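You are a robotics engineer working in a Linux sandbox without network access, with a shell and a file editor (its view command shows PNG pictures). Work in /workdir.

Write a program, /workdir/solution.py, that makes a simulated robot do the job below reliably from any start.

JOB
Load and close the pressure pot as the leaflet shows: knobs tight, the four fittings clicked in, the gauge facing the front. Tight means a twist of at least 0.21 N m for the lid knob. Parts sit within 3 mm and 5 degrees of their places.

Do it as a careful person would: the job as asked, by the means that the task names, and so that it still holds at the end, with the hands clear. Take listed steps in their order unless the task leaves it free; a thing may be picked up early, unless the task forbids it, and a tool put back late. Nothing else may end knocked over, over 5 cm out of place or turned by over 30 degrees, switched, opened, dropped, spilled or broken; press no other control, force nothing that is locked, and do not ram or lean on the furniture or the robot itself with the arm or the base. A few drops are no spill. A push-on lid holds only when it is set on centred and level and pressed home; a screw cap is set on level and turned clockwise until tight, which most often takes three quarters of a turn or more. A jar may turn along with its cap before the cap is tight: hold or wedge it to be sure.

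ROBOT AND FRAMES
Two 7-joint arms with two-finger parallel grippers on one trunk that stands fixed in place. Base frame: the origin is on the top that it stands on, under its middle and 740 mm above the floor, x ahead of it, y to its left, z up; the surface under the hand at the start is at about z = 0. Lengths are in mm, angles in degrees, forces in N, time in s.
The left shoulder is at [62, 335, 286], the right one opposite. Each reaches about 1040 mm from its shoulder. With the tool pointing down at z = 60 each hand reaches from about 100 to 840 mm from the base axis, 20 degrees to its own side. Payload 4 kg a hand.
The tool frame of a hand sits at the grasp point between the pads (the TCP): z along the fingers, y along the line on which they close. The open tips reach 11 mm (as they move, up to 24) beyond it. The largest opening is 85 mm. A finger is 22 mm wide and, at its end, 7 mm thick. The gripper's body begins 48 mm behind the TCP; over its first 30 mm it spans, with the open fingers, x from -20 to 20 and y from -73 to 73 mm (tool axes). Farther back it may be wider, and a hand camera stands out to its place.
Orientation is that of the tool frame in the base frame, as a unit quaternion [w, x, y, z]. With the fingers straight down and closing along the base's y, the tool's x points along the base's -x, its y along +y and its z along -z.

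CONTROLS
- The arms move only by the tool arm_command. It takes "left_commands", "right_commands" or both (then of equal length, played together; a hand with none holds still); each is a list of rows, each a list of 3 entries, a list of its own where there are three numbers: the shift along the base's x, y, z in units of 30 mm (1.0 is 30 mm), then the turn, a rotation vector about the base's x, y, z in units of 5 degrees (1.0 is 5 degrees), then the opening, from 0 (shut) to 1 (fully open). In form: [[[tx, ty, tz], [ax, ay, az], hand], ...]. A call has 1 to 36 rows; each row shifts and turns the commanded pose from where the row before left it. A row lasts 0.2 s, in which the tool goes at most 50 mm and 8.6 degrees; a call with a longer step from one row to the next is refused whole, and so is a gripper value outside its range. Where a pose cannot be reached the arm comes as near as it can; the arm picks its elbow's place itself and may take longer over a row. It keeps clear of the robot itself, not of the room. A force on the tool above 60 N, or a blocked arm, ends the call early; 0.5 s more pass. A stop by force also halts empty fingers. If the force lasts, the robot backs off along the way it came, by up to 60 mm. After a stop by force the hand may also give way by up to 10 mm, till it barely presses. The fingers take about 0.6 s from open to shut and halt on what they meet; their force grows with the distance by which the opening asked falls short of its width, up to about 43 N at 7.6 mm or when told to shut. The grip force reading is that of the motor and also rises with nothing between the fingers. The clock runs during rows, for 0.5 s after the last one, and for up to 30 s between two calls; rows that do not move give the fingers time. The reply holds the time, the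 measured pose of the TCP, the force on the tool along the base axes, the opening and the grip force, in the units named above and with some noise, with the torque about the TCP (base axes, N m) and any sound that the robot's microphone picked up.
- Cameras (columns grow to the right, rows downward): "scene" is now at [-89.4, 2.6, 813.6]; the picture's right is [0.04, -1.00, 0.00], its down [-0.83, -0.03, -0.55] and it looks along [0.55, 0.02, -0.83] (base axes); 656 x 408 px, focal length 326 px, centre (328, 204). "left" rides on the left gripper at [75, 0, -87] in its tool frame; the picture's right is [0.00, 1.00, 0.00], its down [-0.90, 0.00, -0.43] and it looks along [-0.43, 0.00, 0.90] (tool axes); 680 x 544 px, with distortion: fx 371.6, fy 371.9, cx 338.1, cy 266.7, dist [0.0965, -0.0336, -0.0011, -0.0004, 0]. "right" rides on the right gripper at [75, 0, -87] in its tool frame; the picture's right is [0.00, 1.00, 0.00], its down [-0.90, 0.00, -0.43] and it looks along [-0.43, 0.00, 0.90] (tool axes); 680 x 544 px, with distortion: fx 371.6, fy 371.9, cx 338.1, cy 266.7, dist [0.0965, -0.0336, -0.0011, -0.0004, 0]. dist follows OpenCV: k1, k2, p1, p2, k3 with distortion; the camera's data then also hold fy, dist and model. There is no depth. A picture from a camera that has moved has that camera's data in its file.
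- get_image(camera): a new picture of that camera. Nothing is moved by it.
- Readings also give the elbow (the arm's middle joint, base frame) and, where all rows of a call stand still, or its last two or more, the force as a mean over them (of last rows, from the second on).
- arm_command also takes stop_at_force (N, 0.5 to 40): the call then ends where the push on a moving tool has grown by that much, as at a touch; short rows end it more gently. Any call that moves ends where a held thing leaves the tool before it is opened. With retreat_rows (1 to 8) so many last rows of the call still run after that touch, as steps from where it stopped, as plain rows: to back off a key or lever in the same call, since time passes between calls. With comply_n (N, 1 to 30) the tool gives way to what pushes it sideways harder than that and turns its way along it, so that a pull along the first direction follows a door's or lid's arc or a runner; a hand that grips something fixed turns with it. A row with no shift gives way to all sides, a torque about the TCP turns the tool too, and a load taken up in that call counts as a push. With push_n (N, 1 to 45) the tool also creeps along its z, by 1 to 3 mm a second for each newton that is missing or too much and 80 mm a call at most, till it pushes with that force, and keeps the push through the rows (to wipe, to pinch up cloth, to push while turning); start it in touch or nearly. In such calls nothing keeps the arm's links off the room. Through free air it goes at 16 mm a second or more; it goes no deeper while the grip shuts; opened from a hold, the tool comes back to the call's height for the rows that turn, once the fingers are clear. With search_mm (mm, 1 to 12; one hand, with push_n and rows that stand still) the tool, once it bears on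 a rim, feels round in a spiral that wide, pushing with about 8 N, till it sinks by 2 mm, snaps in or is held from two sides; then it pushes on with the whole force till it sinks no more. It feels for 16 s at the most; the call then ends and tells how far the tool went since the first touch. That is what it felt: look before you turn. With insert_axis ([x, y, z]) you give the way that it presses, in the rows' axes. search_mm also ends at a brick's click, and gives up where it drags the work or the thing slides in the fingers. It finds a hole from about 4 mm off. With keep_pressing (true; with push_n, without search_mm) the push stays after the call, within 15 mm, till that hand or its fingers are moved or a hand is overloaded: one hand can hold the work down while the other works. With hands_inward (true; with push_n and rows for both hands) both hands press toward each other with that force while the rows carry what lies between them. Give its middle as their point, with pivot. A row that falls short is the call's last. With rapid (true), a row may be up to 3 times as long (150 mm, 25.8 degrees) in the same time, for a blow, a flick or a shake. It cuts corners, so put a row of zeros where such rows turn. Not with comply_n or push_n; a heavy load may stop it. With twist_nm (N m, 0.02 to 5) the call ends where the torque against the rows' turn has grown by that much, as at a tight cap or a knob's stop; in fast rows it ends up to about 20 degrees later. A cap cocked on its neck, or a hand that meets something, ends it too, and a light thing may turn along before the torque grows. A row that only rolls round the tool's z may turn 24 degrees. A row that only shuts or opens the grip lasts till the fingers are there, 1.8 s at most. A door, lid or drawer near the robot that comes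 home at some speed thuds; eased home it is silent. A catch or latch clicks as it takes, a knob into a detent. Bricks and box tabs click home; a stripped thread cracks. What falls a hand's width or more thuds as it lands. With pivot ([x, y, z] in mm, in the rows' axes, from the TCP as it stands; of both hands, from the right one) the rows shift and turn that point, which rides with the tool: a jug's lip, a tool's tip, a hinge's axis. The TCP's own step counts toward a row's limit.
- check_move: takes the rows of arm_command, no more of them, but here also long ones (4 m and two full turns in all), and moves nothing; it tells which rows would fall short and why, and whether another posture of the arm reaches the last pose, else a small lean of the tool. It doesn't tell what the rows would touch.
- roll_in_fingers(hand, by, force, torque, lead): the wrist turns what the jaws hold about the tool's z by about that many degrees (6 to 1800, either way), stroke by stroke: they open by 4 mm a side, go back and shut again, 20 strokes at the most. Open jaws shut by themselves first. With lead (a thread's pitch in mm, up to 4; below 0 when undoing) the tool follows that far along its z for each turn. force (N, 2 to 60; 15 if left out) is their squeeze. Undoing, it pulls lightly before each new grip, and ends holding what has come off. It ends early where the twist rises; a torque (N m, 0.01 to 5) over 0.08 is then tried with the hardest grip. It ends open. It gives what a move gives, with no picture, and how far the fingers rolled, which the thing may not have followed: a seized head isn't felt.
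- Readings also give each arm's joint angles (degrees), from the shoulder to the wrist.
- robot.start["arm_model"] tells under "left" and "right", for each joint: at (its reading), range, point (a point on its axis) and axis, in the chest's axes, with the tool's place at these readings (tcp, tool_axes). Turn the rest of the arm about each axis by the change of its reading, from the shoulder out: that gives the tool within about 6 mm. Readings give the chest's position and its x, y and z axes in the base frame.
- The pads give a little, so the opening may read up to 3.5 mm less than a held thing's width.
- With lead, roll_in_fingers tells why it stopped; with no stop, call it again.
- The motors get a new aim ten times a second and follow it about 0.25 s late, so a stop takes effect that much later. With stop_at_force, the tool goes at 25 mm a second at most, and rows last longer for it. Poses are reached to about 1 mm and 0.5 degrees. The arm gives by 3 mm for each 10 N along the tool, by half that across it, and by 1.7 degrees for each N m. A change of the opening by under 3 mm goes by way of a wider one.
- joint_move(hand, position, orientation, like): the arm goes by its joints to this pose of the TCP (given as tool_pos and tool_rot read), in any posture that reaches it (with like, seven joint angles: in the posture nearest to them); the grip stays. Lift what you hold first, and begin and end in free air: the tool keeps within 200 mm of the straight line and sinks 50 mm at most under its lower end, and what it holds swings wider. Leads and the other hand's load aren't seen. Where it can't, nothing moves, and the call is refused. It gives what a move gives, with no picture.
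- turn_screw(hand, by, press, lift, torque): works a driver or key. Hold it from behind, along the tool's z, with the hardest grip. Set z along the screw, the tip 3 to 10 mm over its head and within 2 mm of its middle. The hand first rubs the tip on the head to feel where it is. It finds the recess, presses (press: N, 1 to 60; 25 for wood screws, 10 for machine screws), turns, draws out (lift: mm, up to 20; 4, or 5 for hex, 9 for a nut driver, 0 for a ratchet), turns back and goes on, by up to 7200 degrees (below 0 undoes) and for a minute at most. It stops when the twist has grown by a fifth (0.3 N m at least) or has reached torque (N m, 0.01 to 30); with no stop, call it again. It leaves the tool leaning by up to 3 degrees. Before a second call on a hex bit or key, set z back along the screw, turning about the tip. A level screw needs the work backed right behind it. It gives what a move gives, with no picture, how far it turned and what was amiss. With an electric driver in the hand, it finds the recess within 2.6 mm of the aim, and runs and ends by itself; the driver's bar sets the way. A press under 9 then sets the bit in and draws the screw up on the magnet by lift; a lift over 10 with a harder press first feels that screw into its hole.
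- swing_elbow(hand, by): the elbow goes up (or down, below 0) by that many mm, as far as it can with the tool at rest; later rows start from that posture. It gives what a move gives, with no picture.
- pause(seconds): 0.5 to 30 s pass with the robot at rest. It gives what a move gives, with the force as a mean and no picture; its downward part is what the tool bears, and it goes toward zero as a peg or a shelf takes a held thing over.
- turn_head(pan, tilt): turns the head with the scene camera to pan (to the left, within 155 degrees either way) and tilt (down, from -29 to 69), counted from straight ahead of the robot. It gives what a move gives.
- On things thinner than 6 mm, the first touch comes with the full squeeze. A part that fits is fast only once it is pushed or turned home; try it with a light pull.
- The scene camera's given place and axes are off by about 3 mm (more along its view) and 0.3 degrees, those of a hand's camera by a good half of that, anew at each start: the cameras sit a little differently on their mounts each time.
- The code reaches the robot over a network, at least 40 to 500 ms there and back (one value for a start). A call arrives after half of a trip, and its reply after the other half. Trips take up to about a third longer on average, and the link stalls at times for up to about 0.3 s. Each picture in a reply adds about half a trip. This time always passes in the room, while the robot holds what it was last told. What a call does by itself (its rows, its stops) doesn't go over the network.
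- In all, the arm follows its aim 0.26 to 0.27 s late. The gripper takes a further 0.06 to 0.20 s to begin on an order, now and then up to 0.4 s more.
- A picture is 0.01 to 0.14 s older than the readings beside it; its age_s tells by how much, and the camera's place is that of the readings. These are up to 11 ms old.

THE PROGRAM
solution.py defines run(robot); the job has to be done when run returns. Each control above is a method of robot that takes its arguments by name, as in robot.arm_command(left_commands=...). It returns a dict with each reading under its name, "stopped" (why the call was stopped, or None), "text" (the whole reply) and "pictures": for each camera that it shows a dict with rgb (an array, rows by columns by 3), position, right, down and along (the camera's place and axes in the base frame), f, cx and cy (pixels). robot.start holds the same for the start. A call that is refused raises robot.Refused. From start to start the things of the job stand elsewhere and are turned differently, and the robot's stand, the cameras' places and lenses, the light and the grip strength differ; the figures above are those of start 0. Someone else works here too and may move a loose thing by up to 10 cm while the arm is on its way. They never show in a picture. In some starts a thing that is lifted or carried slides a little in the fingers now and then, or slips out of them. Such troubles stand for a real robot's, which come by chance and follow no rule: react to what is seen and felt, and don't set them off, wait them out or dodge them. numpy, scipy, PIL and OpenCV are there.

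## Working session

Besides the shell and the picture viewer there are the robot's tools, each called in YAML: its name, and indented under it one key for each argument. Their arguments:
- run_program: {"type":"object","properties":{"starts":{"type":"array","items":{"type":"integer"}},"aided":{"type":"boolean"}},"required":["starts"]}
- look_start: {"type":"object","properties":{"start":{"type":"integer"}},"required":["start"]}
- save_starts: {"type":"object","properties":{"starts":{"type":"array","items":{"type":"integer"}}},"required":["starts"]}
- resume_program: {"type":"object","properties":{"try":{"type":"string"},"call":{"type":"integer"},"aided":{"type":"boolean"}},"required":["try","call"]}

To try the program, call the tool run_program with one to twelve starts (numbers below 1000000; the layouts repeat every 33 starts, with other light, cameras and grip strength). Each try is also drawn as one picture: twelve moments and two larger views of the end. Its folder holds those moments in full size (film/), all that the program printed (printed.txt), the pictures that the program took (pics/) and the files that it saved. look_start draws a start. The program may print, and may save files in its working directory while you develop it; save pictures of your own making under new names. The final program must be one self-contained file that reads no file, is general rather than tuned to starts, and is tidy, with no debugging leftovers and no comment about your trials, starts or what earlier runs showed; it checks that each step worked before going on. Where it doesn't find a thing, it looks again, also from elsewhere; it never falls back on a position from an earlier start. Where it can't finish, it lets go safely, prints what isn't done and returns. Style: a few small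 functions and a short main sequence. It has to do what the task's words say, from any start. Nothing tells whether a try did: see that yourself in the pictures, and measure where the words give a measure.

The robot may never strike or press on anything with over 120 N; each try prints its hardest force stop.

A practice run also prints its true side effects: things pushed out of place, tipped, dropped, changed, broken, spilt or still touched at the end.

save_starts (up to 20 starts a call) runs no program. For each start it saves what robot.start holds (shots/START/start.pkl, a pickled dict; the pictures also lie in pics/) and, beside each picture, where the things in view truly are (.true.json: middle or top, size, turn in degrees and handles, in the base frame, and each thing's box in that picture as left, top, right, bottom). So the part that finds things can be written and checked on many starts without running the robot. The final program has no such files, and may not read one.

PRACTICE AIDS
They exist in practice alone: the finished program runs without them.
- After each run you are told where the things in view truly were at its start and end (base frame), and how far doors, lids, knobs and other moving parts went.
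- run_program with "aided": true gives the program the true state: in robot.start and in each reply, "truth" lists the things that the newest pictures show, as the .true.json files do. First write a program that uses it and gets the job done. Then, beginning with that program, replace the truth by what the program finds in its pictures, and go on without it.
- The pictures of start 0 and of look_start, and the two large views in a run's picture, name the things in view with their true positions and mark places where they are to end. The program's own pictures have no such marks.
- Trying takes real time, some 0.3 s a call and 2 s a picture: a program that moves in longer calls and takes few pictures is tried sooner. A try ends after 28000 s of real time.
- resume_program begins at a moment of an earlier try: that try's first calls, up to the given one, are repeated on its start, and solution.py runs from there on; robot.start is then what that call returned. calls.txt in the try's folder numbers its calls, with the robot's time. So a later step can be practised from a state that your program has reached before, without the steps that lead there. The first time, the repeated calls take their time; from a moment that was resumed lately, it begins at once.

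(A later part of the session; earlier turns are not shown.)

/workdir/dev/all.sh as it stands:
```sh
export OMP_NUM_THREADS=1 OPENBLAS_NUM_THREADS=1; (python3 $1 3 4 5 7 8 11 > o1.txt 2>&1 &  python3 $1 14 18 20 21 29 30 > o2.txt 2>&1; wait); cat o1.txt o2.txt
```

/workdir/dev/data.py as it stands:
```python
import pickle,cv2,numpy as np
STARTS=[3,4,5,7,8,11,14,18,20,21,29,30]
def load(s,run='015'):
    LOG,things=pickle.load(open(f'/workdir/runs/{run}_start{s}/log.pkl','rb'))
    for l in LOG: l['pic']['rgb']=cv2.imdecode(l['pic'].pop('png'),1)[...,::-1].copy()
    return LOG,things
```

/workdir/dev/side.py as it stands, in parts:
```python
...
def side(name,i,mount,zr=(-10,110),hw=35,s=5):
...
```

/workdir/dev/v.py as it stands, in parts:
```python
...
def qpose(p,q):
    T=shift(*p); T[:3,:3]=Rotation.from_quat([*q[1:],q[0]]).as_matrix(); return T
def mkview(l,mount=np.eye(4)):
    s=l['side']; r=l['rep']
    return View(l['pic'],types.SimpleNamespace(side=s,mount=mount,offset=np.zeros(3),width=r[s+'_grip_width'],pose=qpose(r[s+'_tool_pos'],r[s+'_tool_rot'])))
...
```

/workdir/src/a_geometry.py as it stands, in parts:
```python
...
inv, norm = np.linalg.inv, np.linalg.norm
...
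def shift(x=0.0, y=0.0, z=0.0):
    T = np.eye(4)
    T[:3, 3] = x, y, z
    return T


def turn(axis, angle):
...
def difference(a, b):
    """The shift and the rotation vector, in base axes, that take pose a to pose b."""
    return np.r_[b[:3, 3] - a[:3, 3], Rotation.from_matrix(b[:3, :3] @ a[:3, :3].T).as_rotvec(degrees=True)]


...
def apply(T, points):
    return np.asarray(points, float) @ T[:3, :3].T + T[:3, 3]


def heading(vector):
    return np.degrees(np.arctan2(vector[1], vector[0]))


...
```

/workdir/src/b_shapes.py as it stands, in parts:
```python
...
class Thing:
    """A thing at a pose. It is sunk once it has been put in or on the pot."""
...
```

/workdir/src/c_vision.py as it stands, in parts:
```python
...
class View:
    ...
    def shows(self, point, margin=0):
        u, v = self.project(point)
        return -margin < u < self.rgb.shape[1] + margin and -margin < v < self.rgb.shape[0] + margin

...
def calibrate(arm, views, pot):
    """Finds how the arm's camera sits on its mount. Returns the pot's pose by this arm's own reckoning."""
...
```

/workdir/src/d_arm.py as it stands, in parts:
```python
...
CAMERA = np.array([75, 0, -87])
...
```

```bash
cd /workdir; cut -c1-250 runs/016_start0/trace.txt | head -70; echo; cut -c1-250 runs/016_start1/trace.txt
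```

```text
[0 t0] overview
[51 t134] stock pot [419.9 -30.   -0. ] -0.0 [array([0.1, 0.8, 0.5]), array([-0.1, -0.8,  0.4])] n 15 wood 513
[51 t134] ===== bottle
[55 t177] located bottle@[627 275  57] t0/0 err[-0.2 -0.6 -0.5] [0.76 2.0] left wood 0
[55 t177] plan left c0.4 w32 lean 0/-0 
[66 t206] in_hand w 30.3 fit [ 1.9  0.5 -2.4  0.1  0.4 -0. ] nominal bottle@[627 276  57] t0/0 err[ 0.3 -0.4 -0.3] | fit 0/0 err[-1.3 -1.   2.2]
[72 t219] in_hand w 30.3 fit [-0.1  0.2  1.9 -0.1  0.1 -0. ] nominal bottle@[419 -29 236] t0/1 err[ 0.1 -0.2  1.4] | fit 1/1 err[-1.3 -0.6  2. ]
[76 t232] seated [ 0.9 -0.1 -1.5]
[84 t250] inspect True True [ 1.  -1.2  0.9 -0.7 -0.3  0.7] bottle@[421 -31  65] t1/0 err[ 0.6 -0.5  0.4]
[84 t250] ===== strainer
[88 t261] located strainer@[353 336  51] t0/0 err[-0.1 -0.3  0.7] [0.80 2.0] left wood 21
[88 t261] plan left c1.8 w33 lean 15/-15 
[99 t282] in_hand w 33.7 fit [-0.  -0.2 -0.4 -0.   0.2  0. ] nominal strainer@[353 337  51] t0/1 err[-1.1 -0.2  0.6] | fit 0/1 err[-1.1  0.   1. ]
[105 t297] in_hand w 33.7 fit [ 1.1  1.3 -0.5 -0.   0.1  0. ] nominal strainer@[421 -29 222] t0/1 err[ 0.8 -0.4  0.8] | fit 0/1 err[-0.2  0.6  1.4]
[109 t307]    {'stop_at_force': 6} [416.6 -31.2 148.5] f [-0.1 -0.2  0.1] ['stopped in row 24 (left hand): touch']
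[109 t307] seated [-0.2  0.9  0.2]
[115 t323] inspect True True [-1.4 -0.8  0.9 -0.8  1.1 -0.7] strainer@[420 -31  87] t1/0 err[-0.6 -0.3  0.6]
[115 t323] ===== seal
[123 t340] located seal@[280 193  15] t0/0 err[-0.6 -0.4 -0.5] [0.58 2.0] left wood 282
[123 t340] plan left c1.8 w10.5 lean 10/-10 
[136 t366] FAILED in pick : the fingers did not close on the seal
[144 t384] located seal@[289 191  15] t0/0 err[ 0.3 -0.  -0.5] [0.61 2.0] left wood 305
[144 t384] plan left c1.7 w10.5 lean 10/-10 
[155 t409] in_hand w 9.3 fit [ 3.7  0.4 -2.4 -1.3 -1.   0.4] nominal seal@[289 191  16] t0/2 err[ 0.1  4.8 -2.1] | fit 2/2 err[-0.2  0.7 -0.4]
[161 t420] in_hand w 9.2 fit [ 0.8 -0.4  0.5 -0.1  0.2  0.2] nominal seal@[420 -30 188] t0/2 err[-4.3  3.4 -0.7] | fit 2/2 err[-0.8  0.1  0.3]
[165 t427]    {'stop_at_force': 6} [463.2   8.6 159.8] f [ 0.4 -0.4  1.4] ['stopped in row 4 (left hand): touch']
[166 t444]    {'push_n': 18} [459.4  11.3 158. ] f [ 7.2 -3.   7.9] ['the left tool went since the first touch: [-3.9, 3.0, -1.7]']
[166 t444] seated [-5.1  2.9  2.2]
[172 t455] inspect True True [-1.3  0.3 -0.  -0.2  0.4 -0.5] seal@[419 -30 131] t0/0 err[-0.4  0.3 -0.5]
[172 t455] ===== lid
[180 t481] located lid@[ 294 -286   31] t0/0 err[ 0.2  0.7 -0. ] y-0 [0.75 2.0] left wood 94
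[180 t481] plan left c0.2 w26 lean 0/-0 
[191 t510] in_hand w 26.2 fit [-0.8  0.9  1.  -0.3 -0.6  0.5] nominal lid@[ 294 -286   32] t0/0 err[ 0.1 -0.3  0.6] y0 | fit 1/0 err[ 0.8  0.4 -0.3] y-0
[197 t523] in_hand w 26.2 fit [-1.1 -0.6 -0.3  0.2  0.2  0.1] nominal lid@[407 -32 229] t0/0 err[-0.  -0.9  0.9] y1 | fit 0/0 err[-0.2  1.   0.2] y0
[201 t531]    {'stop_at_force': 6} [420.  -30.5 189. ] f [ 0.1 -0.5 -3. ] ['stopped in row 10 (left hand): touch']
[202 t538]    {'push_n': 18} [419.3 -29.4 182.4] f [ 0.9 -1.  -0.7] ['the left tool went since the first touch: [-0.5, 1.6, -6.3]', 'stopped in row 4 (left hand): it sank and bears again, or is held from two sides']
[202 t538] seated [-0.4  0.8  0.4]
[208 t550] inspect True True [-1.   1.  -0.2  0.4 -0.  -0. ] lid@[406 -29 154] t0/0 err[-1.1 -0.2 -0.2] y-0
[208 t550] ===== knob
[214 t567] located knob@[ 333 -108   12] t0/0 err[ 0.2 -0.6 -0.5] y1 [0.73 1.8] left wood 373
[214 t567] plan left c2.5 w31.5 lean 15/-15 
[227 t592] FAILED in pick : the fingers did not close on the knob
[235 t609] located knob@[255  85  12] t0/0 err[ 0.2  0.1 -0.5] y-0 [0.71 2.0] left wood 243
[235 t609] plan left c1.4 w31.5 lean 15/-15 
[248 t638] FAILED in pick : the fingers did not close on the knob
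[256 t658] located knob@[296 -28  12] t0/0 err[-0.6 -0.  -0.5] y0 [0.68 2.0] left wood 0
[256 t658] plan left c2.8 w31.5 lean 30/-30 
[269 t691] FAILED in pick : the fingers did not close on the knob
[277 t709] located knob@[ 333 -107   12] t0/0 err[ 0.1 -0.3 -0.5] y1 [0.71 1.8] left wood 306
[277 t709] plan left c2.5 w31.5 lean 15/-15 
[290 t737] FAILED in pick : the fingers did not close on the knob
[298 t754] located knob@[255  85  12] t0/0 err[-0.3  0.2 -0.5] y-1 [0.69 2.0] left wood 247
[298 t754] plan left c1.4 w31.5 lean 15/-15 
[311 t786] FAILED in pick : the fingers did not close on the knob
[319 t806] located knob@[297 -27  12] t0/0 err[-0.4 -0.1 -0.5] y-0 [0.68 2.0] left wood 0
[319 t806] plan left c2.8 w31.5 lean 30/-30 
[332 t840] FAILED in pick : the fingers did not close on the knob
[332 t840] FAILED in install : the knob could not be put in
[337 t852] end; cpu 113 real 623

[0 t0] overview
[54 t134] stock pot [420.1  70.3  -0. ] 0.0 [array([0.5, 0.3, 1.1]), array([-0.5, -0.3,  0.7])] n 15 wood 476
[54 t134] ===== bottle
[58 t174] located bottle@[569 335  57] t0/0 err[-0.3  0.  -0.5] [0.78 2.0] left wood 142
[58 t174] plan left c0.3 w32 lean 0/-0 
[69 t201] in_hand w 32.0 fit [ 0.6  0.2 -2.3 -0.1 -0.1  0. ] nominal bottle@[569 334  56] t0/0 err[ 0.3  0.4 -0.6] | fit 0/0 err[-0.3 -0.   1.7]
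[70 t205]    arm_command [570.5 334.5 254.9] f [ 0.5 -0.6  0. ] ['heard: thud']
[70 t205] FAILED in pick : the bottle slipped out of the fingers
[71 t206]    joint_move [570.3 334.7 254.4] f [-0.7 -0.3 -0.2] ['stopped (left hand): the held thing left the tool']
[71 t206] FAILED in locate : the left arm was held up
[71 t206] FAILED in install : the left arm was held up
[73 t210] end; cpu 63 real 180
```

```bash
cd /workdir/dev; cat > lg.py <<'E'
import pickle,sys,numpy as np,cv2,glob
np.set_printoptions(suppress=True,linewidth=220,precision=1)
def read(run,s):
    f=open(f'/workdir/runs/{int(run):03d}_start{s}/log.pkl','rb'); start=pickle.load(f); calls=[None]; scenes={}
    while True:
        try: e=pickle.load(f)
        except EOFError: break
        if e[0]=='scene': scenes[e[1]]=e[2]
        elif isinstance(e[2],dict): calls.append(e)
    return start,calls,scenes
def pic(c):
    (side,p),=c[2]['pictures'].items(); p=dict(p); p['rgb']=cv2.imdecode(p['jpg'],1)[...,::-1].copy(); return side,p
def truth(c):
    t=c[2].get('truth'); return (t['things'] if isinstance(t,dict) else t) or []
if __name__=='__main__':
    st,C,_=read(*sys.argv[1:3])
    for i in range(int(sys.argv[3]),min(len(C)-1,int(sys.argv[4]))+1):
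        n,k,r=C[i]; side=k.get('hand') or k.get('camera') or ('left' if 'left_commands' in k else 'right')
        if n=='get_image': print(i,'image',r.get('time'),[(t['name'],t['centre'],t['yaw'],t['tilt']) for t in truth(C[i]) if len(sys.argv)>5 and sys.argv[5] in t['name']]); continue
        rows=k.get(side+'_commands'); d=(np.sum([x[0] for x in rows],0)*30,len(rows),round(rows[-1][2]*85,1)) if rows else 'joint'
        print(i,r['time'],side[0],d,{a:b for a,b in k.items() if a in('stop_at_force','twist_nm','push_n')} or '','p',r[side+'_tool_pos'],'f',r[side+'_wrist_force'],'w',r[side+'_grip_width'],r[side+'_grip_force'],np.round(r[side+'_joint angles']).astype(int) if len(sys.argv)>5 and sys.argv[5]=='j' else '',(r['stopped'] or '')[:50])
E
python3 lg.py 16 0 129 137 seal; python3 lg.py 16 0 221 228 knob;  python3 lg.py 16 1 55 73 j
```

```text
129 353.7 l (array([-0.1, -0.2,  3.2]), 1, 21.5)  p [339.2, 188.9, 110.7] f [-0.2, 0.5, 0.1] w 21.0 0.0  
130 357.1 l (array([ -0.7,   0.5, -55.5]), 12, 21.5) {'stop_at_force': 8} p [336.1, 189.8, 57.8] f [-0.6, -0.7, 0.2] w 21.0 0.0  
131 358.8 l (array([  2.4,  -0.4, -17.6]), 4, 21.5) {'stop_at_force': 8} p [339.3, 189.0, 40.4] f [0.2, -0.5, -0.4] w 21.0 0.0  
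132 360.0 l (array([-0.8,  0.4, -0.2]), 1, 21.5)  p [339.1, 189.1, 40.4] f [0.5, -0.3, 0.0] w 21.0 0.1  
133 361.6 l (array([0., 0., 0.]), 1, 0.0)  p [339.0, 189.3, 40.9] f [-0.8, 1.4, 2.3] w 0.1 30.8  
134 363.1 l (array([0., 0., 0.]), 1, 21.5)  p [339.0, 189.1, 40.9] f [0.2, -0.4, 2.4] w 21.9 0.0  
135 364.4 l (array([ 0.,  0., 15.]), 2, 21.5)  p [338.8, 189.2, 55.4] f [0.9, -0.6, 0.4] w 21.9 0.0  
136 366.2 l (array([ 0.2, -0.1, 55.5]), 4, 21.5)  p [339.1, 188.1, 111.1] f [-1.1, 0.9, 0.7] w 21.9 0.1  
137 370.7 l (array([  0. ,   0. , 204.9]), 6, 21.5)  p [337.2, 189.0, 314.6] f [0.5, 0.4, -0.4] w 21.9 0.1  
221 583.0 l (array([  0.7,   0.5, -56. ]), 12, 42.5) {'stop_at_force': 8} p [332.2, -111.1, 46.9] f [0.4, 0.2, -0.1] w 42.3 0.1  
222 584.5 l (array([ -0.7,   0.5, -14. ]), 3, 42.5) {'stop_at_force': 8} p [331.6, -109.2, 33.4] f [-0.1, -0.7, 1.1] w 42.3 0.0  
223 585.8 l (array([-0.1, -1.4, -0.5]), 1, 42.5)  p [331.4, -111.0, 32.4] f [0.1, 0.5, 0.3] w 42.3 0.0  
224 587.7 l (array([0., 0., 0.]), 1, 0.0)  p [331.5, -111.1, 32.7] f [0.0, 0.0, 0.4] w 36.4 42.7  
225 589.4 l (array([0., 0., 0.]), 1, 42.5)  p [331.5, -111.0, 32.6] f [-0.1, 0.0, -0.6] w 42.3 0.1  
226 590.8 l (array([ 0.,  0., 15.]), 2, 42.5)  p [331.7, -111.8, 48.0] f [-0.1, -0.3, -0.1] w 42.3 0.0  
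227 592.5 l (array([-0.2,  0.8, 54.6]), 4, 42.5)  p [331.5, -110.9, 103.3] f [0.1, 0.0, 0.4] w 42.3 0.0  
228 595.2 l (array([  0. ,   0. , 213.1]), 6, 42.5)  p [332.6, -110.4, 317.0] f [0.0, -0.2, 0.8] w 42.3 0.1  
55 166.3 l joint  p [569.1, 266.0, 274.0] f [-0.1, 0.4, -0.3] w 85.3 0.0 [20 34  1 70 20 84 68] 
56 image None []
57 174.5 l joint  p [568.6, 405.3, 274.4] f [-0.1, -0.7, -0.5] w 85.3 0.0 [-20  34   1  69 -21  85 -66] 
58 image None []
59 178.2 l (array([0., 0., 0.]), 1, 43.0)  p [568.6, 405.2, 274.2] f [-0.7, 0.4, 0.4] w 43.5 0.2 [-20  34   1  69 -21  85 -66] 
60 179.5 l (array([ 0. ,  0. , 43.1]), 2, 43.0)  p [569.4, 405.5, 318.0] f [0.8, 0.3, -0.9] w 43.5 0.1 [-20  33   2  63 -21  92 -68] 
61 190.4 l joint  p [569.6, 335.4, 315.0] f [0.1, 0.5, 0.0] w 43.5 0.1 [ -1  28   0  68   0  84 131] 
62 192.1 l (array([  -0.4,   -0. , -123.6]), 4, 43.0)  p [570.7, 335.7, 192.1] f [1.1, 0.6, 0.0] w 43.5 0.2 [ -1  33  -1  83   0  64 130] 
63 image None []
64 194.0 l (array([-1.4, -0.2, -0.7]), 1, 43.0)  p [568.2, 335.6, 190.4] f [0.1, -0.3, -0.4] w 43.5 0.1 [ -1  33  -1  84   0  64 130] 
65 197.0 l (array([  1.1,  -0.1, -54. ]), 11, 43.0) {'stop_at_force': 8} p [569.3, 335.4, 136.4] f [-0.1, -0.2, -0.8] w 43.5 0.1 [  0  36   0  88   0  56 130] 
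66 198.6 l (array([  0. ,   0.1, -15. ]), 4, 43.0) {'stop_at_force': 8} p [568.5, 335.9, 121.1] f [0.8, 0.7, -0.6] w 43.5 0.0 [ -1  37   0  90   0  52 131] 
67 199.6 l (array([ 0.8, -0.4,  0.3]), 1, 43.0)  p [569.1, 334.7, 121.2] f [0.1, -0.4, -0.1] w 43.5 0.1 [ -1  38   0  89   0  53 131] 
68 201.0 l (array([0., 0., 0.]), 1, 0.0)  p [569.6, 334.9, 121.3] f [-0.1, 0.3, 0.9] w 32.0 30.2 [ -1  38   0  89   0  53 131] 
69 image None []
70 204.9 l (array([ -0.3,   0.6, 132.1]), 12, 0.0)  p [570.5, 334.5, 254.9] f [0.5, -0.6, 0.0] w 6.5 2.8 [  0  30   0  76   0  74 131] 
71 206.4 l joint  p [570.3, 334.7, 254.4] f [-0.7, -0.3, -0.2] w 0.0 24.4 [  0  30   0  76   0  74 131] stopped (left hand): the held thing left the tool;
72 207.8 l (array([0., 0., 0.]), 1, 10.0)  p [570.3, 334.7, 254.4] f [-0.6, -0.7, -0.2] w 9.6 0.1 [  0  30   0  76   0  74 131] 
73 210.5 l joint  p [300.0, 480.3, 431.0] f [0.9, -0.1, 1.3] w 9.6 0.1 [-26  -4   6  88   0  96 122] 
```

```bash
cd /workdir/dev; python3 lg.py 16 0 320 337 knob | cut -c1-260; python3 - <<'E'
from v import *
import lg
np.set_printoptions(precision=2)
st,C,S=lg.read(16,0); last=None; out=[]
for i,c in enumerate(C[1:],1):
    if c[0]!='get_image': last=c[2]; continue
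    (side,p),=c[2]['pictures'].items()
    T=qpose(last[side+'_tool_pos'],last[side+'_tool_rot']); G=shift(*p['position']); G[:3,:3]=Rotation.from_matrix(np.c_[p['right'],p['down'],p['along']]).as_matrix()
    L=inv(T)@G; out.append(np.r_[i,L[:3,3],np.degrees(np.arctan2(-L[0,2],L[2,2])),np.degrees(L[1,2]),np.degrees(L[0,0])])
out=np.array(out); print(out[20:44]); print(out.mean(0),out.std(0)); print(list(c[2].keys()) if 0 else [k for k in C[2+np.argmax([c[0]=='get_image' for c in C[2:]])][2]], last['left_tool_rot'])
E
```

```text
320 811.0 l (array([0., 0., 0.]), 1, 42.5)  p [329.9, 34.6, 204.2] f [0.1, -0.2, -0.3] w 42.3 0.1  
321 812.8 l (array([  0. ,   0. , 152.5]), 4, 42.5)  p [331.0, 34.0, 358.0] f [-0.2, -0.2, 0.2] w 42.3 0.1  
322 822.7 l joint  p [287.2, -26.7, 356.4] f [0.2, 0.4, 0.1] w 42.3 0.0  
323 825.2 l (array([  -0.2,   -0.4, -253.2]), 7, 42.5)  p [284.6, -28.7, 101.9] f [-0.4, 0.6, 0.7] w 42.3 0.0  
324 image None [('lid knob', [255.0, 85.0, 12.0], 12.0, 0), ('lid knob', [332.0, -107.0, 12.0], 6.0, 0), ('lid knob', [297.0, -27.0, 12.0], -55.0, 0)]
325 827.6 l (array([2.8, 1.8, 1.3]), 1, 42.5)  p [288.9, -27.2, 104.0] f [0.4, 0.5, -0.1] w 42.3 0.0  
326 831.0 l (array([ -1.5,   0.3, -55.8]), 12, 42.5) {'stop_at_force': 8} p [288.5, -26.1, 47.8] f [-0.2, 0.5, -0.2] w 42.3 0.0  
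327 832.5 l (array([ -1.1,  -0.8, -14.6]), 3, 42.5) {'stop_at_force': 8} p [285.7, -26.1, 34.0] f [0.4, 0.4, 0.0] w 42.3 0.0  
328 833.7 l (array([ 1.7, -0.8, -0.8]), 1, 42.5)  p [288.5, -27.2, 33.0] f [0.0, 0.3, 0.4] w 42.3 0.0  
329 835.2 l (array([0., 0., 0.]), 1, 0.0)  p [288.6, -27.1, 33.0] f [0.2, -0.9, -0.6] w 0.1 32.6  
330 837.0 l (array([0., 0., 0.]), 1, 42.5)  p [288.6, -27.1, 32.9] f [1.1, 0.6, 0.1] w 42.8 0.0  
331 838.4 l (array([ 0.,  0., 15.]), 2, 42.5)  p [289.3, -27.4, 47.4] f [-0.4, -0.5, 0.1] w 42.8 0.0  
332 840.1 l (array([-0.7,  0.3, 55.5]), 4, 42.5)  p [287.7, -27.2, 103.2] f [0.4, -0.7, -0.1] w 42.8 0.1  
333 841.5 l (array([0., 0., 0.]), 1, 52.8)  p [288.3, -27.5, 103.7] f [0.4, 0.4, -0.5] w 52.9 0.0  
334 843.6 l (array([  0.,   0., 213.]), 6, 52.8)  p [289.4, -25.9, 317.2] f [0.9, 0.1, 0.2] w 52.9 0.1  
335 847.2 l joint  p [408.2, 273.9, 367.9] f [0.3, -0.1, 0.3] w 52.9 0.0  
336 850.7 l joint  p [300.2, 481.1, 430.4] f [0.3, 0.4, 0.3] w 52.9 0.0  
337 851.8 l (array([-0.1, -0.3,  0.1]), 1, 52.8)  p [300.1, 480.1, 430.3] f [0.0, 1.1, -0.5] w 52.9 0.2  
[[ 72.    74.45   0.5  -86.19  25.46   0.08  -0.06]
 [ 80.    74.61   0.88 -86.96  25.47  -0.07  -0.05]
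 [ 84.    75.16  -0.58 -87.68  25.3   -0.08  -0.14]
 [ 86.    75.57   0.3  -87.54  25.49  -0.19  -0.16]
 [ 88.    74.4    0.07 -87.33  25.45  -0.11  -0.05]
 [ 93.    74.63  -0.59 -88.09  25.33   0.03   0.02]
 [ 99.    74.6   -0.4  -87.09  25.47  -0.02   0.02]
 [105.    75.14   0.75 -87.31  25.38   0.07  -0.03]
 [113.    75.5    1.1  -87.32  25.57  -0.03  -0.1 ]
 [115.    75.01  -0.83 -88.63  25.5    0.06  -0.12]
 [119.    74.07  -1.06 -87.26  25.37  -0.    -0.09]
 [123.    73.97   0.37 -88.11  25.22  -0.1   -0.03]
 [128.    73.89   0.46 -87.23  25.31  -0.14  -0.12]
 [140.    73.68   0.31 -88.08  25.26  -0.16  -0.04]
 [144.    75.02  -0.87 -88.59  25.26   0.2   -0.24]
 [149.    74.15   0.55 -87.54  25.44  -0.18  -0.07]
 [155.    74.09   0.31 -87.36  25.49  -0.12  -0.07]
 [161.    74.13  -0.3  -87.03  25.48  -0.03  -0.04]
 [170.    74.79  -0.22 -87.32  25.6   -0.05  -0.1 ]
 [172.    74.73   0.5  -87.76  25.46  -0.04   0.  ]
 [176.    75.52   1.05 -87.65  25.38  -0.04   0.01]
 [180.    75.36  -1.31 -87.26  25.41   0.08  -0.01]
 [185.    75.33   0.73 -87.59  25.44  -0.15  -0.09]
 [191.    75.6    0.91 -87.24  25.59  -0.02   0.03]]
[140.49  74.73   0.15 -87.48  25.43  -0.04  -0.06] [97.    0.54  0.71  0.46  0.08  0.08  0.06]
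['stopped', 'text', 'taken', 'truth', 'pictures'] [-0.001, -0.707, 0.708, 0.001]
```

```bash
cd /workdir/dev; python3 - <<'E'
import lg,numpy as np
np.set_printoptions(precision=2)
st,C,S=lg.read(16,0); prev=None; R=[]
for i,c in enumerate(C[1:],1):
    if c[0]=='get_image': continue
    n,k,r=c; side=k.get('hand') or ('left' if 'left_commands' in k else 'right')
    if side!='left': continue
    p=np.array(r['left_tool_pos'])
    if n=='arm_command' and prev is not None and not r['stopped'] and 'push_n' not in k:
        d=np.sum([x[0] for x in k['left_commands']],0)*30; R.append(np.r_[i,np.linalg.norm(d),len(k['left_commands']),'stop_at_force' in k,p-prev-d,d])
    elif n=='joint_move': R.append(np.r_[i,-1,0,0,p-k['position'],0,0,0])
    prev=p
R=np.array(R)
for name,m in (('joint',R[:,1]<0),('still',R[:,1]==0),('<1.5',(R[:,1]>0)&(R[:,1]<1.5)),('<6',(R[:,1]>=1.5)&(R[:,1]<6)),('guarded',R[:,3]==1),('mid',(R[:,1]>6)&(R[:,1]<100)&(R[:,3]==0)),('long',R[:,1]>100)):
    print(name,m.sum(),'mean',R[m,4:7].mean(0),'sd',R[m,4:7].std(0))
ok=(R[:-1,1]>0)&(R[1:,1]>0); print('lag1',[np.corrcoef(R[:-1,a][ok],R[1:,a][ok])[0,1] for a in (4,5,6)])
ok=(R[:-1,1]>6)&(R[1:,1]==0); print('move then still',ok.sum(),[np.corrcoef(R[:-1,a][ok],R[1:,a][ok])[0,1] for a in (4,5,6)],R[1:,4:7][ok].std(0),(R[1:,4:7]+R[:-1,4:7])[ok].std(0),R[:-1,4:7][ok].std(0))
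m=(R[:,1]>0)&(R[:,1]<6); print(R[m][:,[0,7,8,9,4,5,6]])
E
```

```text
joint 53 mean [-0.03  0.01 -0.04] sd [0.27 0.26 0.32]
still 35 mean [ 0.02 -0.02  0.14] sd [0.2  0.23 0.31]
<1.5 16 mean [0.03 0.04 0.25] sd [0.37 0.43 0.36]
<6 12 mean [ 0.58 -0.32  0.42] sd [0.58 0.24 0.62]
guarded 27 mean [0.08 0.15 0.02] sd [1.05 0.71 0.95]
mid 45 mean [-0.13 -0.1  -0.29] sd [1.15 0.8  1.19]
long 61 mean [-0.29  0.14  0.01] sd [1.28 1.25 1.41]
lag1 [np.float64(-0.34583523790796167), np.float64(-0.5577501545995693), np.float64(-0.305869192483043)]
move then still 11 [np.float64(-0.39386266923527413), np.float64(-0.1988877963195749), np.float64(-0.4671966129989286)] [0.24 0.2  0.37] [0.97 0.98 1.42] [1.04 1.   1.55]
[[ 42.     0.03   0.14  -0.74  -0.03  -0.14   0.74]
 [ 61.    -1.89  -0.49  -1.34  -0.21  -0.31  -0.06]
 [ 64.     0.21  -0.89   0.06   0.09  -0.41   0.14]
 [ 75.    -0.45  -0.49   0.     0.15  -0.41   0.1 ]
 [ 94.     1.02   0.47  -0.15   0.48   0.33   0.65]
 [ 97.    -0.18   0.47   0.45   0.38   0.73  -0.35]
 [108.    -0.95   0.4    0.41  -0.15   0.6    0.49]
 [129.    -0.09  -0.21   3.18   0.69  -0.49   0.52]
 [132.    -0.79   0.39  -0.22   0.59  -0.29   0.22]
 [150.    -0.68  -0.83   0.18  -0.52  -0.17   0.22]
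 [153.    -0.38  -0.03   0.78  -0.02   0.23   0.42]
 [164.     1.89  -0.5    0.38   0.21  -0.8    0.02]
 [186.     2.75   0.4    1.5    0.65  -0.3    1.  ]
 [189.     0.25  -0.7    0.    -0.05   0.5    0.2 ]
 [200.     0.25   0.52   0.    -0.25   0.58   0.5 ]
 [220.    -0.34  -0.21   1.06  -0.66  -0.49   1.04]
 [223.    -0.14  -1.41  -0.54  -0.06  -0.39  -0.46]
 [241.     2.13   1.74  -0.43   1.07   0.06  -0.17]
 [244.    -1.37   0.54  -0.03  -0.03  -0.24  -0.07]
 [262.     1.2   -0.53   1.09   0.5   -0.37   1.71]
 [265.    -1.     0.77   1.09  -0.2    0.13   0.21]
 [283.     1.65  -0.08   0.66   1.55  -0.22   1.14]
 [286.     0.35  -0.28   0.76  -0.25   0.18  -0.26]
 [304.     1.63   1.45   0.17   0.27  -0.55   0.53]
 [307.    -0.37   0.85   1.07   0.77   0.35   0.23]
 [325.     2.85   1.82   1.29   1.45  -0.32   0.81]
 [328.     1.75  -0.78  -0.81   1.05  -0.32  -0.19]
 [337.    -0.14  -0.3    0.1    0.04  -0.7   -0.2 ]]
```

```bash
cd /workdir/dev; python3 - <<'E'
from v import *
import lg
np.set_printoptions(precision=2)
st,C,S=lg.read(16,0); last=None
for i,c in enumerate(C[1:],1):
    if c[0]!='get_image': last=c[2]; continue
    (side,p),=c[2]['pictures'].items()
    T=qpose(last[side+'_tool_pos'],last[side+'_tool_rot'])
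    if i>150: print(i,C[i-1][0][:5],T[:3,3],round(heading(T[:3,0])),np.array(p['position'])-apply(T,CAMERA),p.get('age_s'))
print(C[324][2]['text'][:400], C[324][2]['taken'])
E
```

```text
155 arm_c [347.1 187.4  40.6] -90 [-0.3   0.84  0.51] 0.077
161 arm_c [463.2   9.7 213. ] -45 [-0.39  0.82  0.18] 0.091
170 arm_c [459.7  13.  228.5] -46 [0.05 0.27 0.35] 0.066
172 joint [355.3 -66.2 270.8] -150 [-0.43  0.33  0.78] 0.085
176 arm_c [ 232.2 -260.4  214.9] 150 [-0.11  1.27  0.41] 0.085
180 arm_c [ 353.6 -258.   217.3] 30 [-0.28  1.36  0.11] 0.066
185 arm_c [ 291.1 -299.   127.7] 178 [-0.31  0.74  0.6 ] 0.074
191 arm_c [ 293.9 -298.6   59.8] 178 [-0.56  0.93  0.25] 0.094
197 arm_c [420.1 -31.  257.1] -90 [-0.22  0.71  0.48] 0.094
206 arm_c [417.9 -29.  253.3] -90 [0.06 0.77 0.5 ] 0.075
208 joint [452.8  35.1 283.8] 60 [0.   1.13 0.5 ] 0.075
210 joint [ 357.9 -106.4  217.9] 0 [-0.57  0.56  0.2 ] 0.072
214 arm_c [ 262.7 -107.1  206. ] 180 [-0.16  1.12  0.55] 0.063
219 arm_c [ 331.8 -110.4  101.8] -113 [-0.04  0.79  1.23] 0.089
231 arm_c [257.7  17.3 204.4] -90 [-0.48  0.9   0.97] 0.076
235 arm_c [290.8 145.8 207.5] 60 [-0.31  0.87  1.02] 0.065
240 arm_c [252.1  80.8 103.3] -108 [-0.06  0.71  1.08] 0.093
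252 arm_c [236.5 -60.3 205.5] -150 [-0.45  0.56  0.65] 0.086
256 arm_c [332.2  35.5 205.3] 60 [-0.78  0.92  0.68] 0.091
261 arm_c [286.  -27.2 102.1] -176 [-0.13  0.96  1.06] 0.069
273 arm_c [ 266.5 -109.5  207.5] 180 [-0.33  1.34  0.9 ] 0.064
277 arm_c [ 354.9 -117.5  217.8] -30 [0.09 1.03 0.09] 0.073
282 arm_c [ 329.7 -110.3  102.2] -113 [-0.19  0.5   1.18] 0.094
294 arm_c [255.8  17.3 207. ] -90 [-0.05  0.69  0.44] 0.067
298 arm_c [291.7 148.1 207.1] 60 [-0.7   0.76  0.81] 0.094
303 arm_c [252.   81.3 102.7] -109 [-0.42  1.03  1.12] 0.079
315 arm_c [235.9 -61.5 205.8] -150 [-0.1   1.02  1.21] 0.077
319 arm_c [329.8  35.  203.4] 60 [-0.32  0.87  0.87] 0.088
324 arm_c [284.6 -28.7 101.9] -175 [ 0.78  1.09 -0.04] 0.066
taken 
```

```bash
cd /workdir/dev; python3 - <<'E'
from v import *
np.set_printoptions(precision=2)
CP=shift(75,0,-87)@turn('y',-25.5)@turn('z',90)
import re
for s in STARTS:
    LOG,th=pickle.load(open(f'/workdir/runs/015_start{s}/log.pkl','rb')); o=[]
    for side in ('left','right'):
        D=[]
        for l in LOG:
            if l['side']!=side: continue
            p=l['pic']; T=qpose(l['rep'][side+'_tool_pos'],l['rep'][side+'_tool_rot'])@CP
            G=shift(*p['position']); G[:3,:3]=Rotation.from_matrix(np.c_[p['right'],p['down'],p['along']]).as_matrix()
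            D.append(difference(T,G))
        o.append((np.mean(D,0),np.std(D,0)))
    print(s,'L',o[0][0],'R',o[1][0],'sd',o[0][1],'L-R',(o[0][0]-o[1][0])[:3])
E
cat > t6.py <<'E'
from v import *
np.set_printoptions(precision=2)
for s in map(int,sys.argv[1:]):
    LOG,th=load(s); K,M=pickle.load(open(f'known{s}.pkl','rb')); pot=Thing(*K[1]); P=[]
    for side in('left','right'):
        arm=types.SimpleNamespace(side=side,offset=np.zeros(3),mount=np.eye(4)); W=[mkview(l) for l in LOG if l['side']==side and l['tag'] in('survey','pot')]
        for v in W: v.arm=arm
        P.append(calibrate(arm,[v for v in W if v.shows(pot.centre)],pot)[:3,3])
    print(s,P[0],P[1],'L-R',P[0]-P[1])
E
bash all.sh t6.py
```

```text
3 L [ 0.73 -0.13  0.45  0.07 -0.01 -0.08] R [-0.46  0.43  0.08  0.07  0.   -0.07] sd [0.2  0.14 0.29 0.04 0.06 0.06] L-R [ 1.18 -0.56  0.37]
4 L [-0.73  0.75  0.45  0.   -0.11 -0.01] R [-0.02 -0.76 -0.04  0.01 -0.11  0.01] sd [0.28 0.2  0.12 0.05 0.04 0.08] L-R [-0.72  1.51  0.49]
5 L [ 1.18  0.41  0.49  0.   -0.01  0.1 ] R [-0.83  0.39 -0.04 -0.02 -0.01  0.09] sd [0.28 0.18 0.19 0.05 0.05 0.04] L-R [2.   0.01 0.52]
7 L [ 0.07 -0.77  0.38 -0.07  0.02  0.09] R [ 0.54  0.47 -0.06 -0.    0.06  0.05] sd [0.25 0.32 0.11 0.05 0.04 0.05] L-R [-0.46 -1.24  0.44]
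8 L [ 0.2  -1.03  0.55 -0.1   0.09 -0.04] R [ 0.57  0.86 -0.09 -0.06  0.08 -0.02] sd [0.14 0.25 0.14 0.04 0.04 0.1 ] L-R [-0.37 -1.89  0.63]
11 L [ 0.4  -1.    0.5   0.04  0.04 -0.05] R [ 0.3   0.77 -0.13  0.01  0.08  0.03] sd [0.16 0.13 0.23 0.03 0.06 0.04] L-R [ 0.1  -1.76  0.63]
14 L [-0.89 -0.46  0.4  -0.06  0.06  0.02] R [ 0.78 -0.1  -0.03 -0.06  0.04  0.03] sd [0.14 0.24 0.16 0.06 0.05 0.05] L-R [-1.67 -0.36  0.43]
18 L [-0.39 -0.64  0.36  0.09 -0.05 -0.05] R [ 0.55  0.15  0.1   0.11 -0.03 -0.09] sd [0.13 0.27 0.21 0.07 0.04 0.05] L-R [-0.94 -0.8   0.26]
20 L [-0.8  -0.09  0.34  0.09  0.06  0.1 ] R [ 0.53 -0.29 -0.06  0.06  0.03  0.1 ] sd [0.21 0.22 0.09 0.04 0.04 0.05] L-R [-1.33  0.19  0.41]
21 L [-0.3  -0.83  0.36  0.09 -0.03  0.  ] R [ 0.68  0.43 -0.05  0.06  0.01  0.  ] sd [0.3  0.3  0.25 0.05 0.03 0.04] L-R [-0.98 -1.26  0.42]
29 L [-0.58 -0.52  0.53 -0.02  0.03  0.03] R [ 0.72  0.04 -0.    0.    0.02 -0.01] sd [0.2  0.21 0.25 0.08 0.05 0.07] L-R [-1.31 -0.55  0.53]
30 L [ 0.86 -0.02  0.21  0.11  0.02 -0.08] R [-0.4   0.37  0.07  0.12  0.02 -0.09] sd [0.24 0.32 0.16 0.05 0.04 0.04] L-R [ 1.26 -0.39  0.14]
3 [420.81 -29.68   0.18] [419.59 -29.24   0.1 ] L-R [ 1.22 -0.44  0.08]
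4 [369.88 120.71  -2.28] [370.68 119.18  -1.3 ] L-R [-0.8   1.53 -0.99]
5 [421.18 170.2   -0.92] [419.3  170.03  -1.33] L-R [1.89 0.17 0.41]
7 [479.96  69.07  -0.55] [480.28  70.49  -0.74] L-R [-0.33 -1.42  0.18]
8 [419.82 118.35  -0.61] [419.94 120.52  -1.06] L-R [-0.12 -2.17  0.45]
11 [529.92  19.08  -0.83] [529.96  21.08  -0.19] L-R [-0.04 -2.01 -0.64]
14 [418.82  69.09   0.32] [420.62  69.4    0.26] L-R [-1.8  -0.31  0.06]
18 [529.72  20.03  -0.47] [530.75  20.61  -0.68] L-R [-1.03 -0.58  0.21]
20 [418.79 -29.76   0.73] [420.33 -30.05   0.04] L-R [-1.55  0.29  0.69]
21 [419.81 119.56   0.75] [420.74 120.84   0.01] L-R [-0.93 -1.28  0.74]
29 [388.21 -78.35   0.05] [389.45 -77.81   0.99] L-R [-1.24 -0.53 -0.93]
30 [530.65  20.71   0.08] [529.49  21.1    0.11] L-R [ 1.15 -0.39 -0.03]
```

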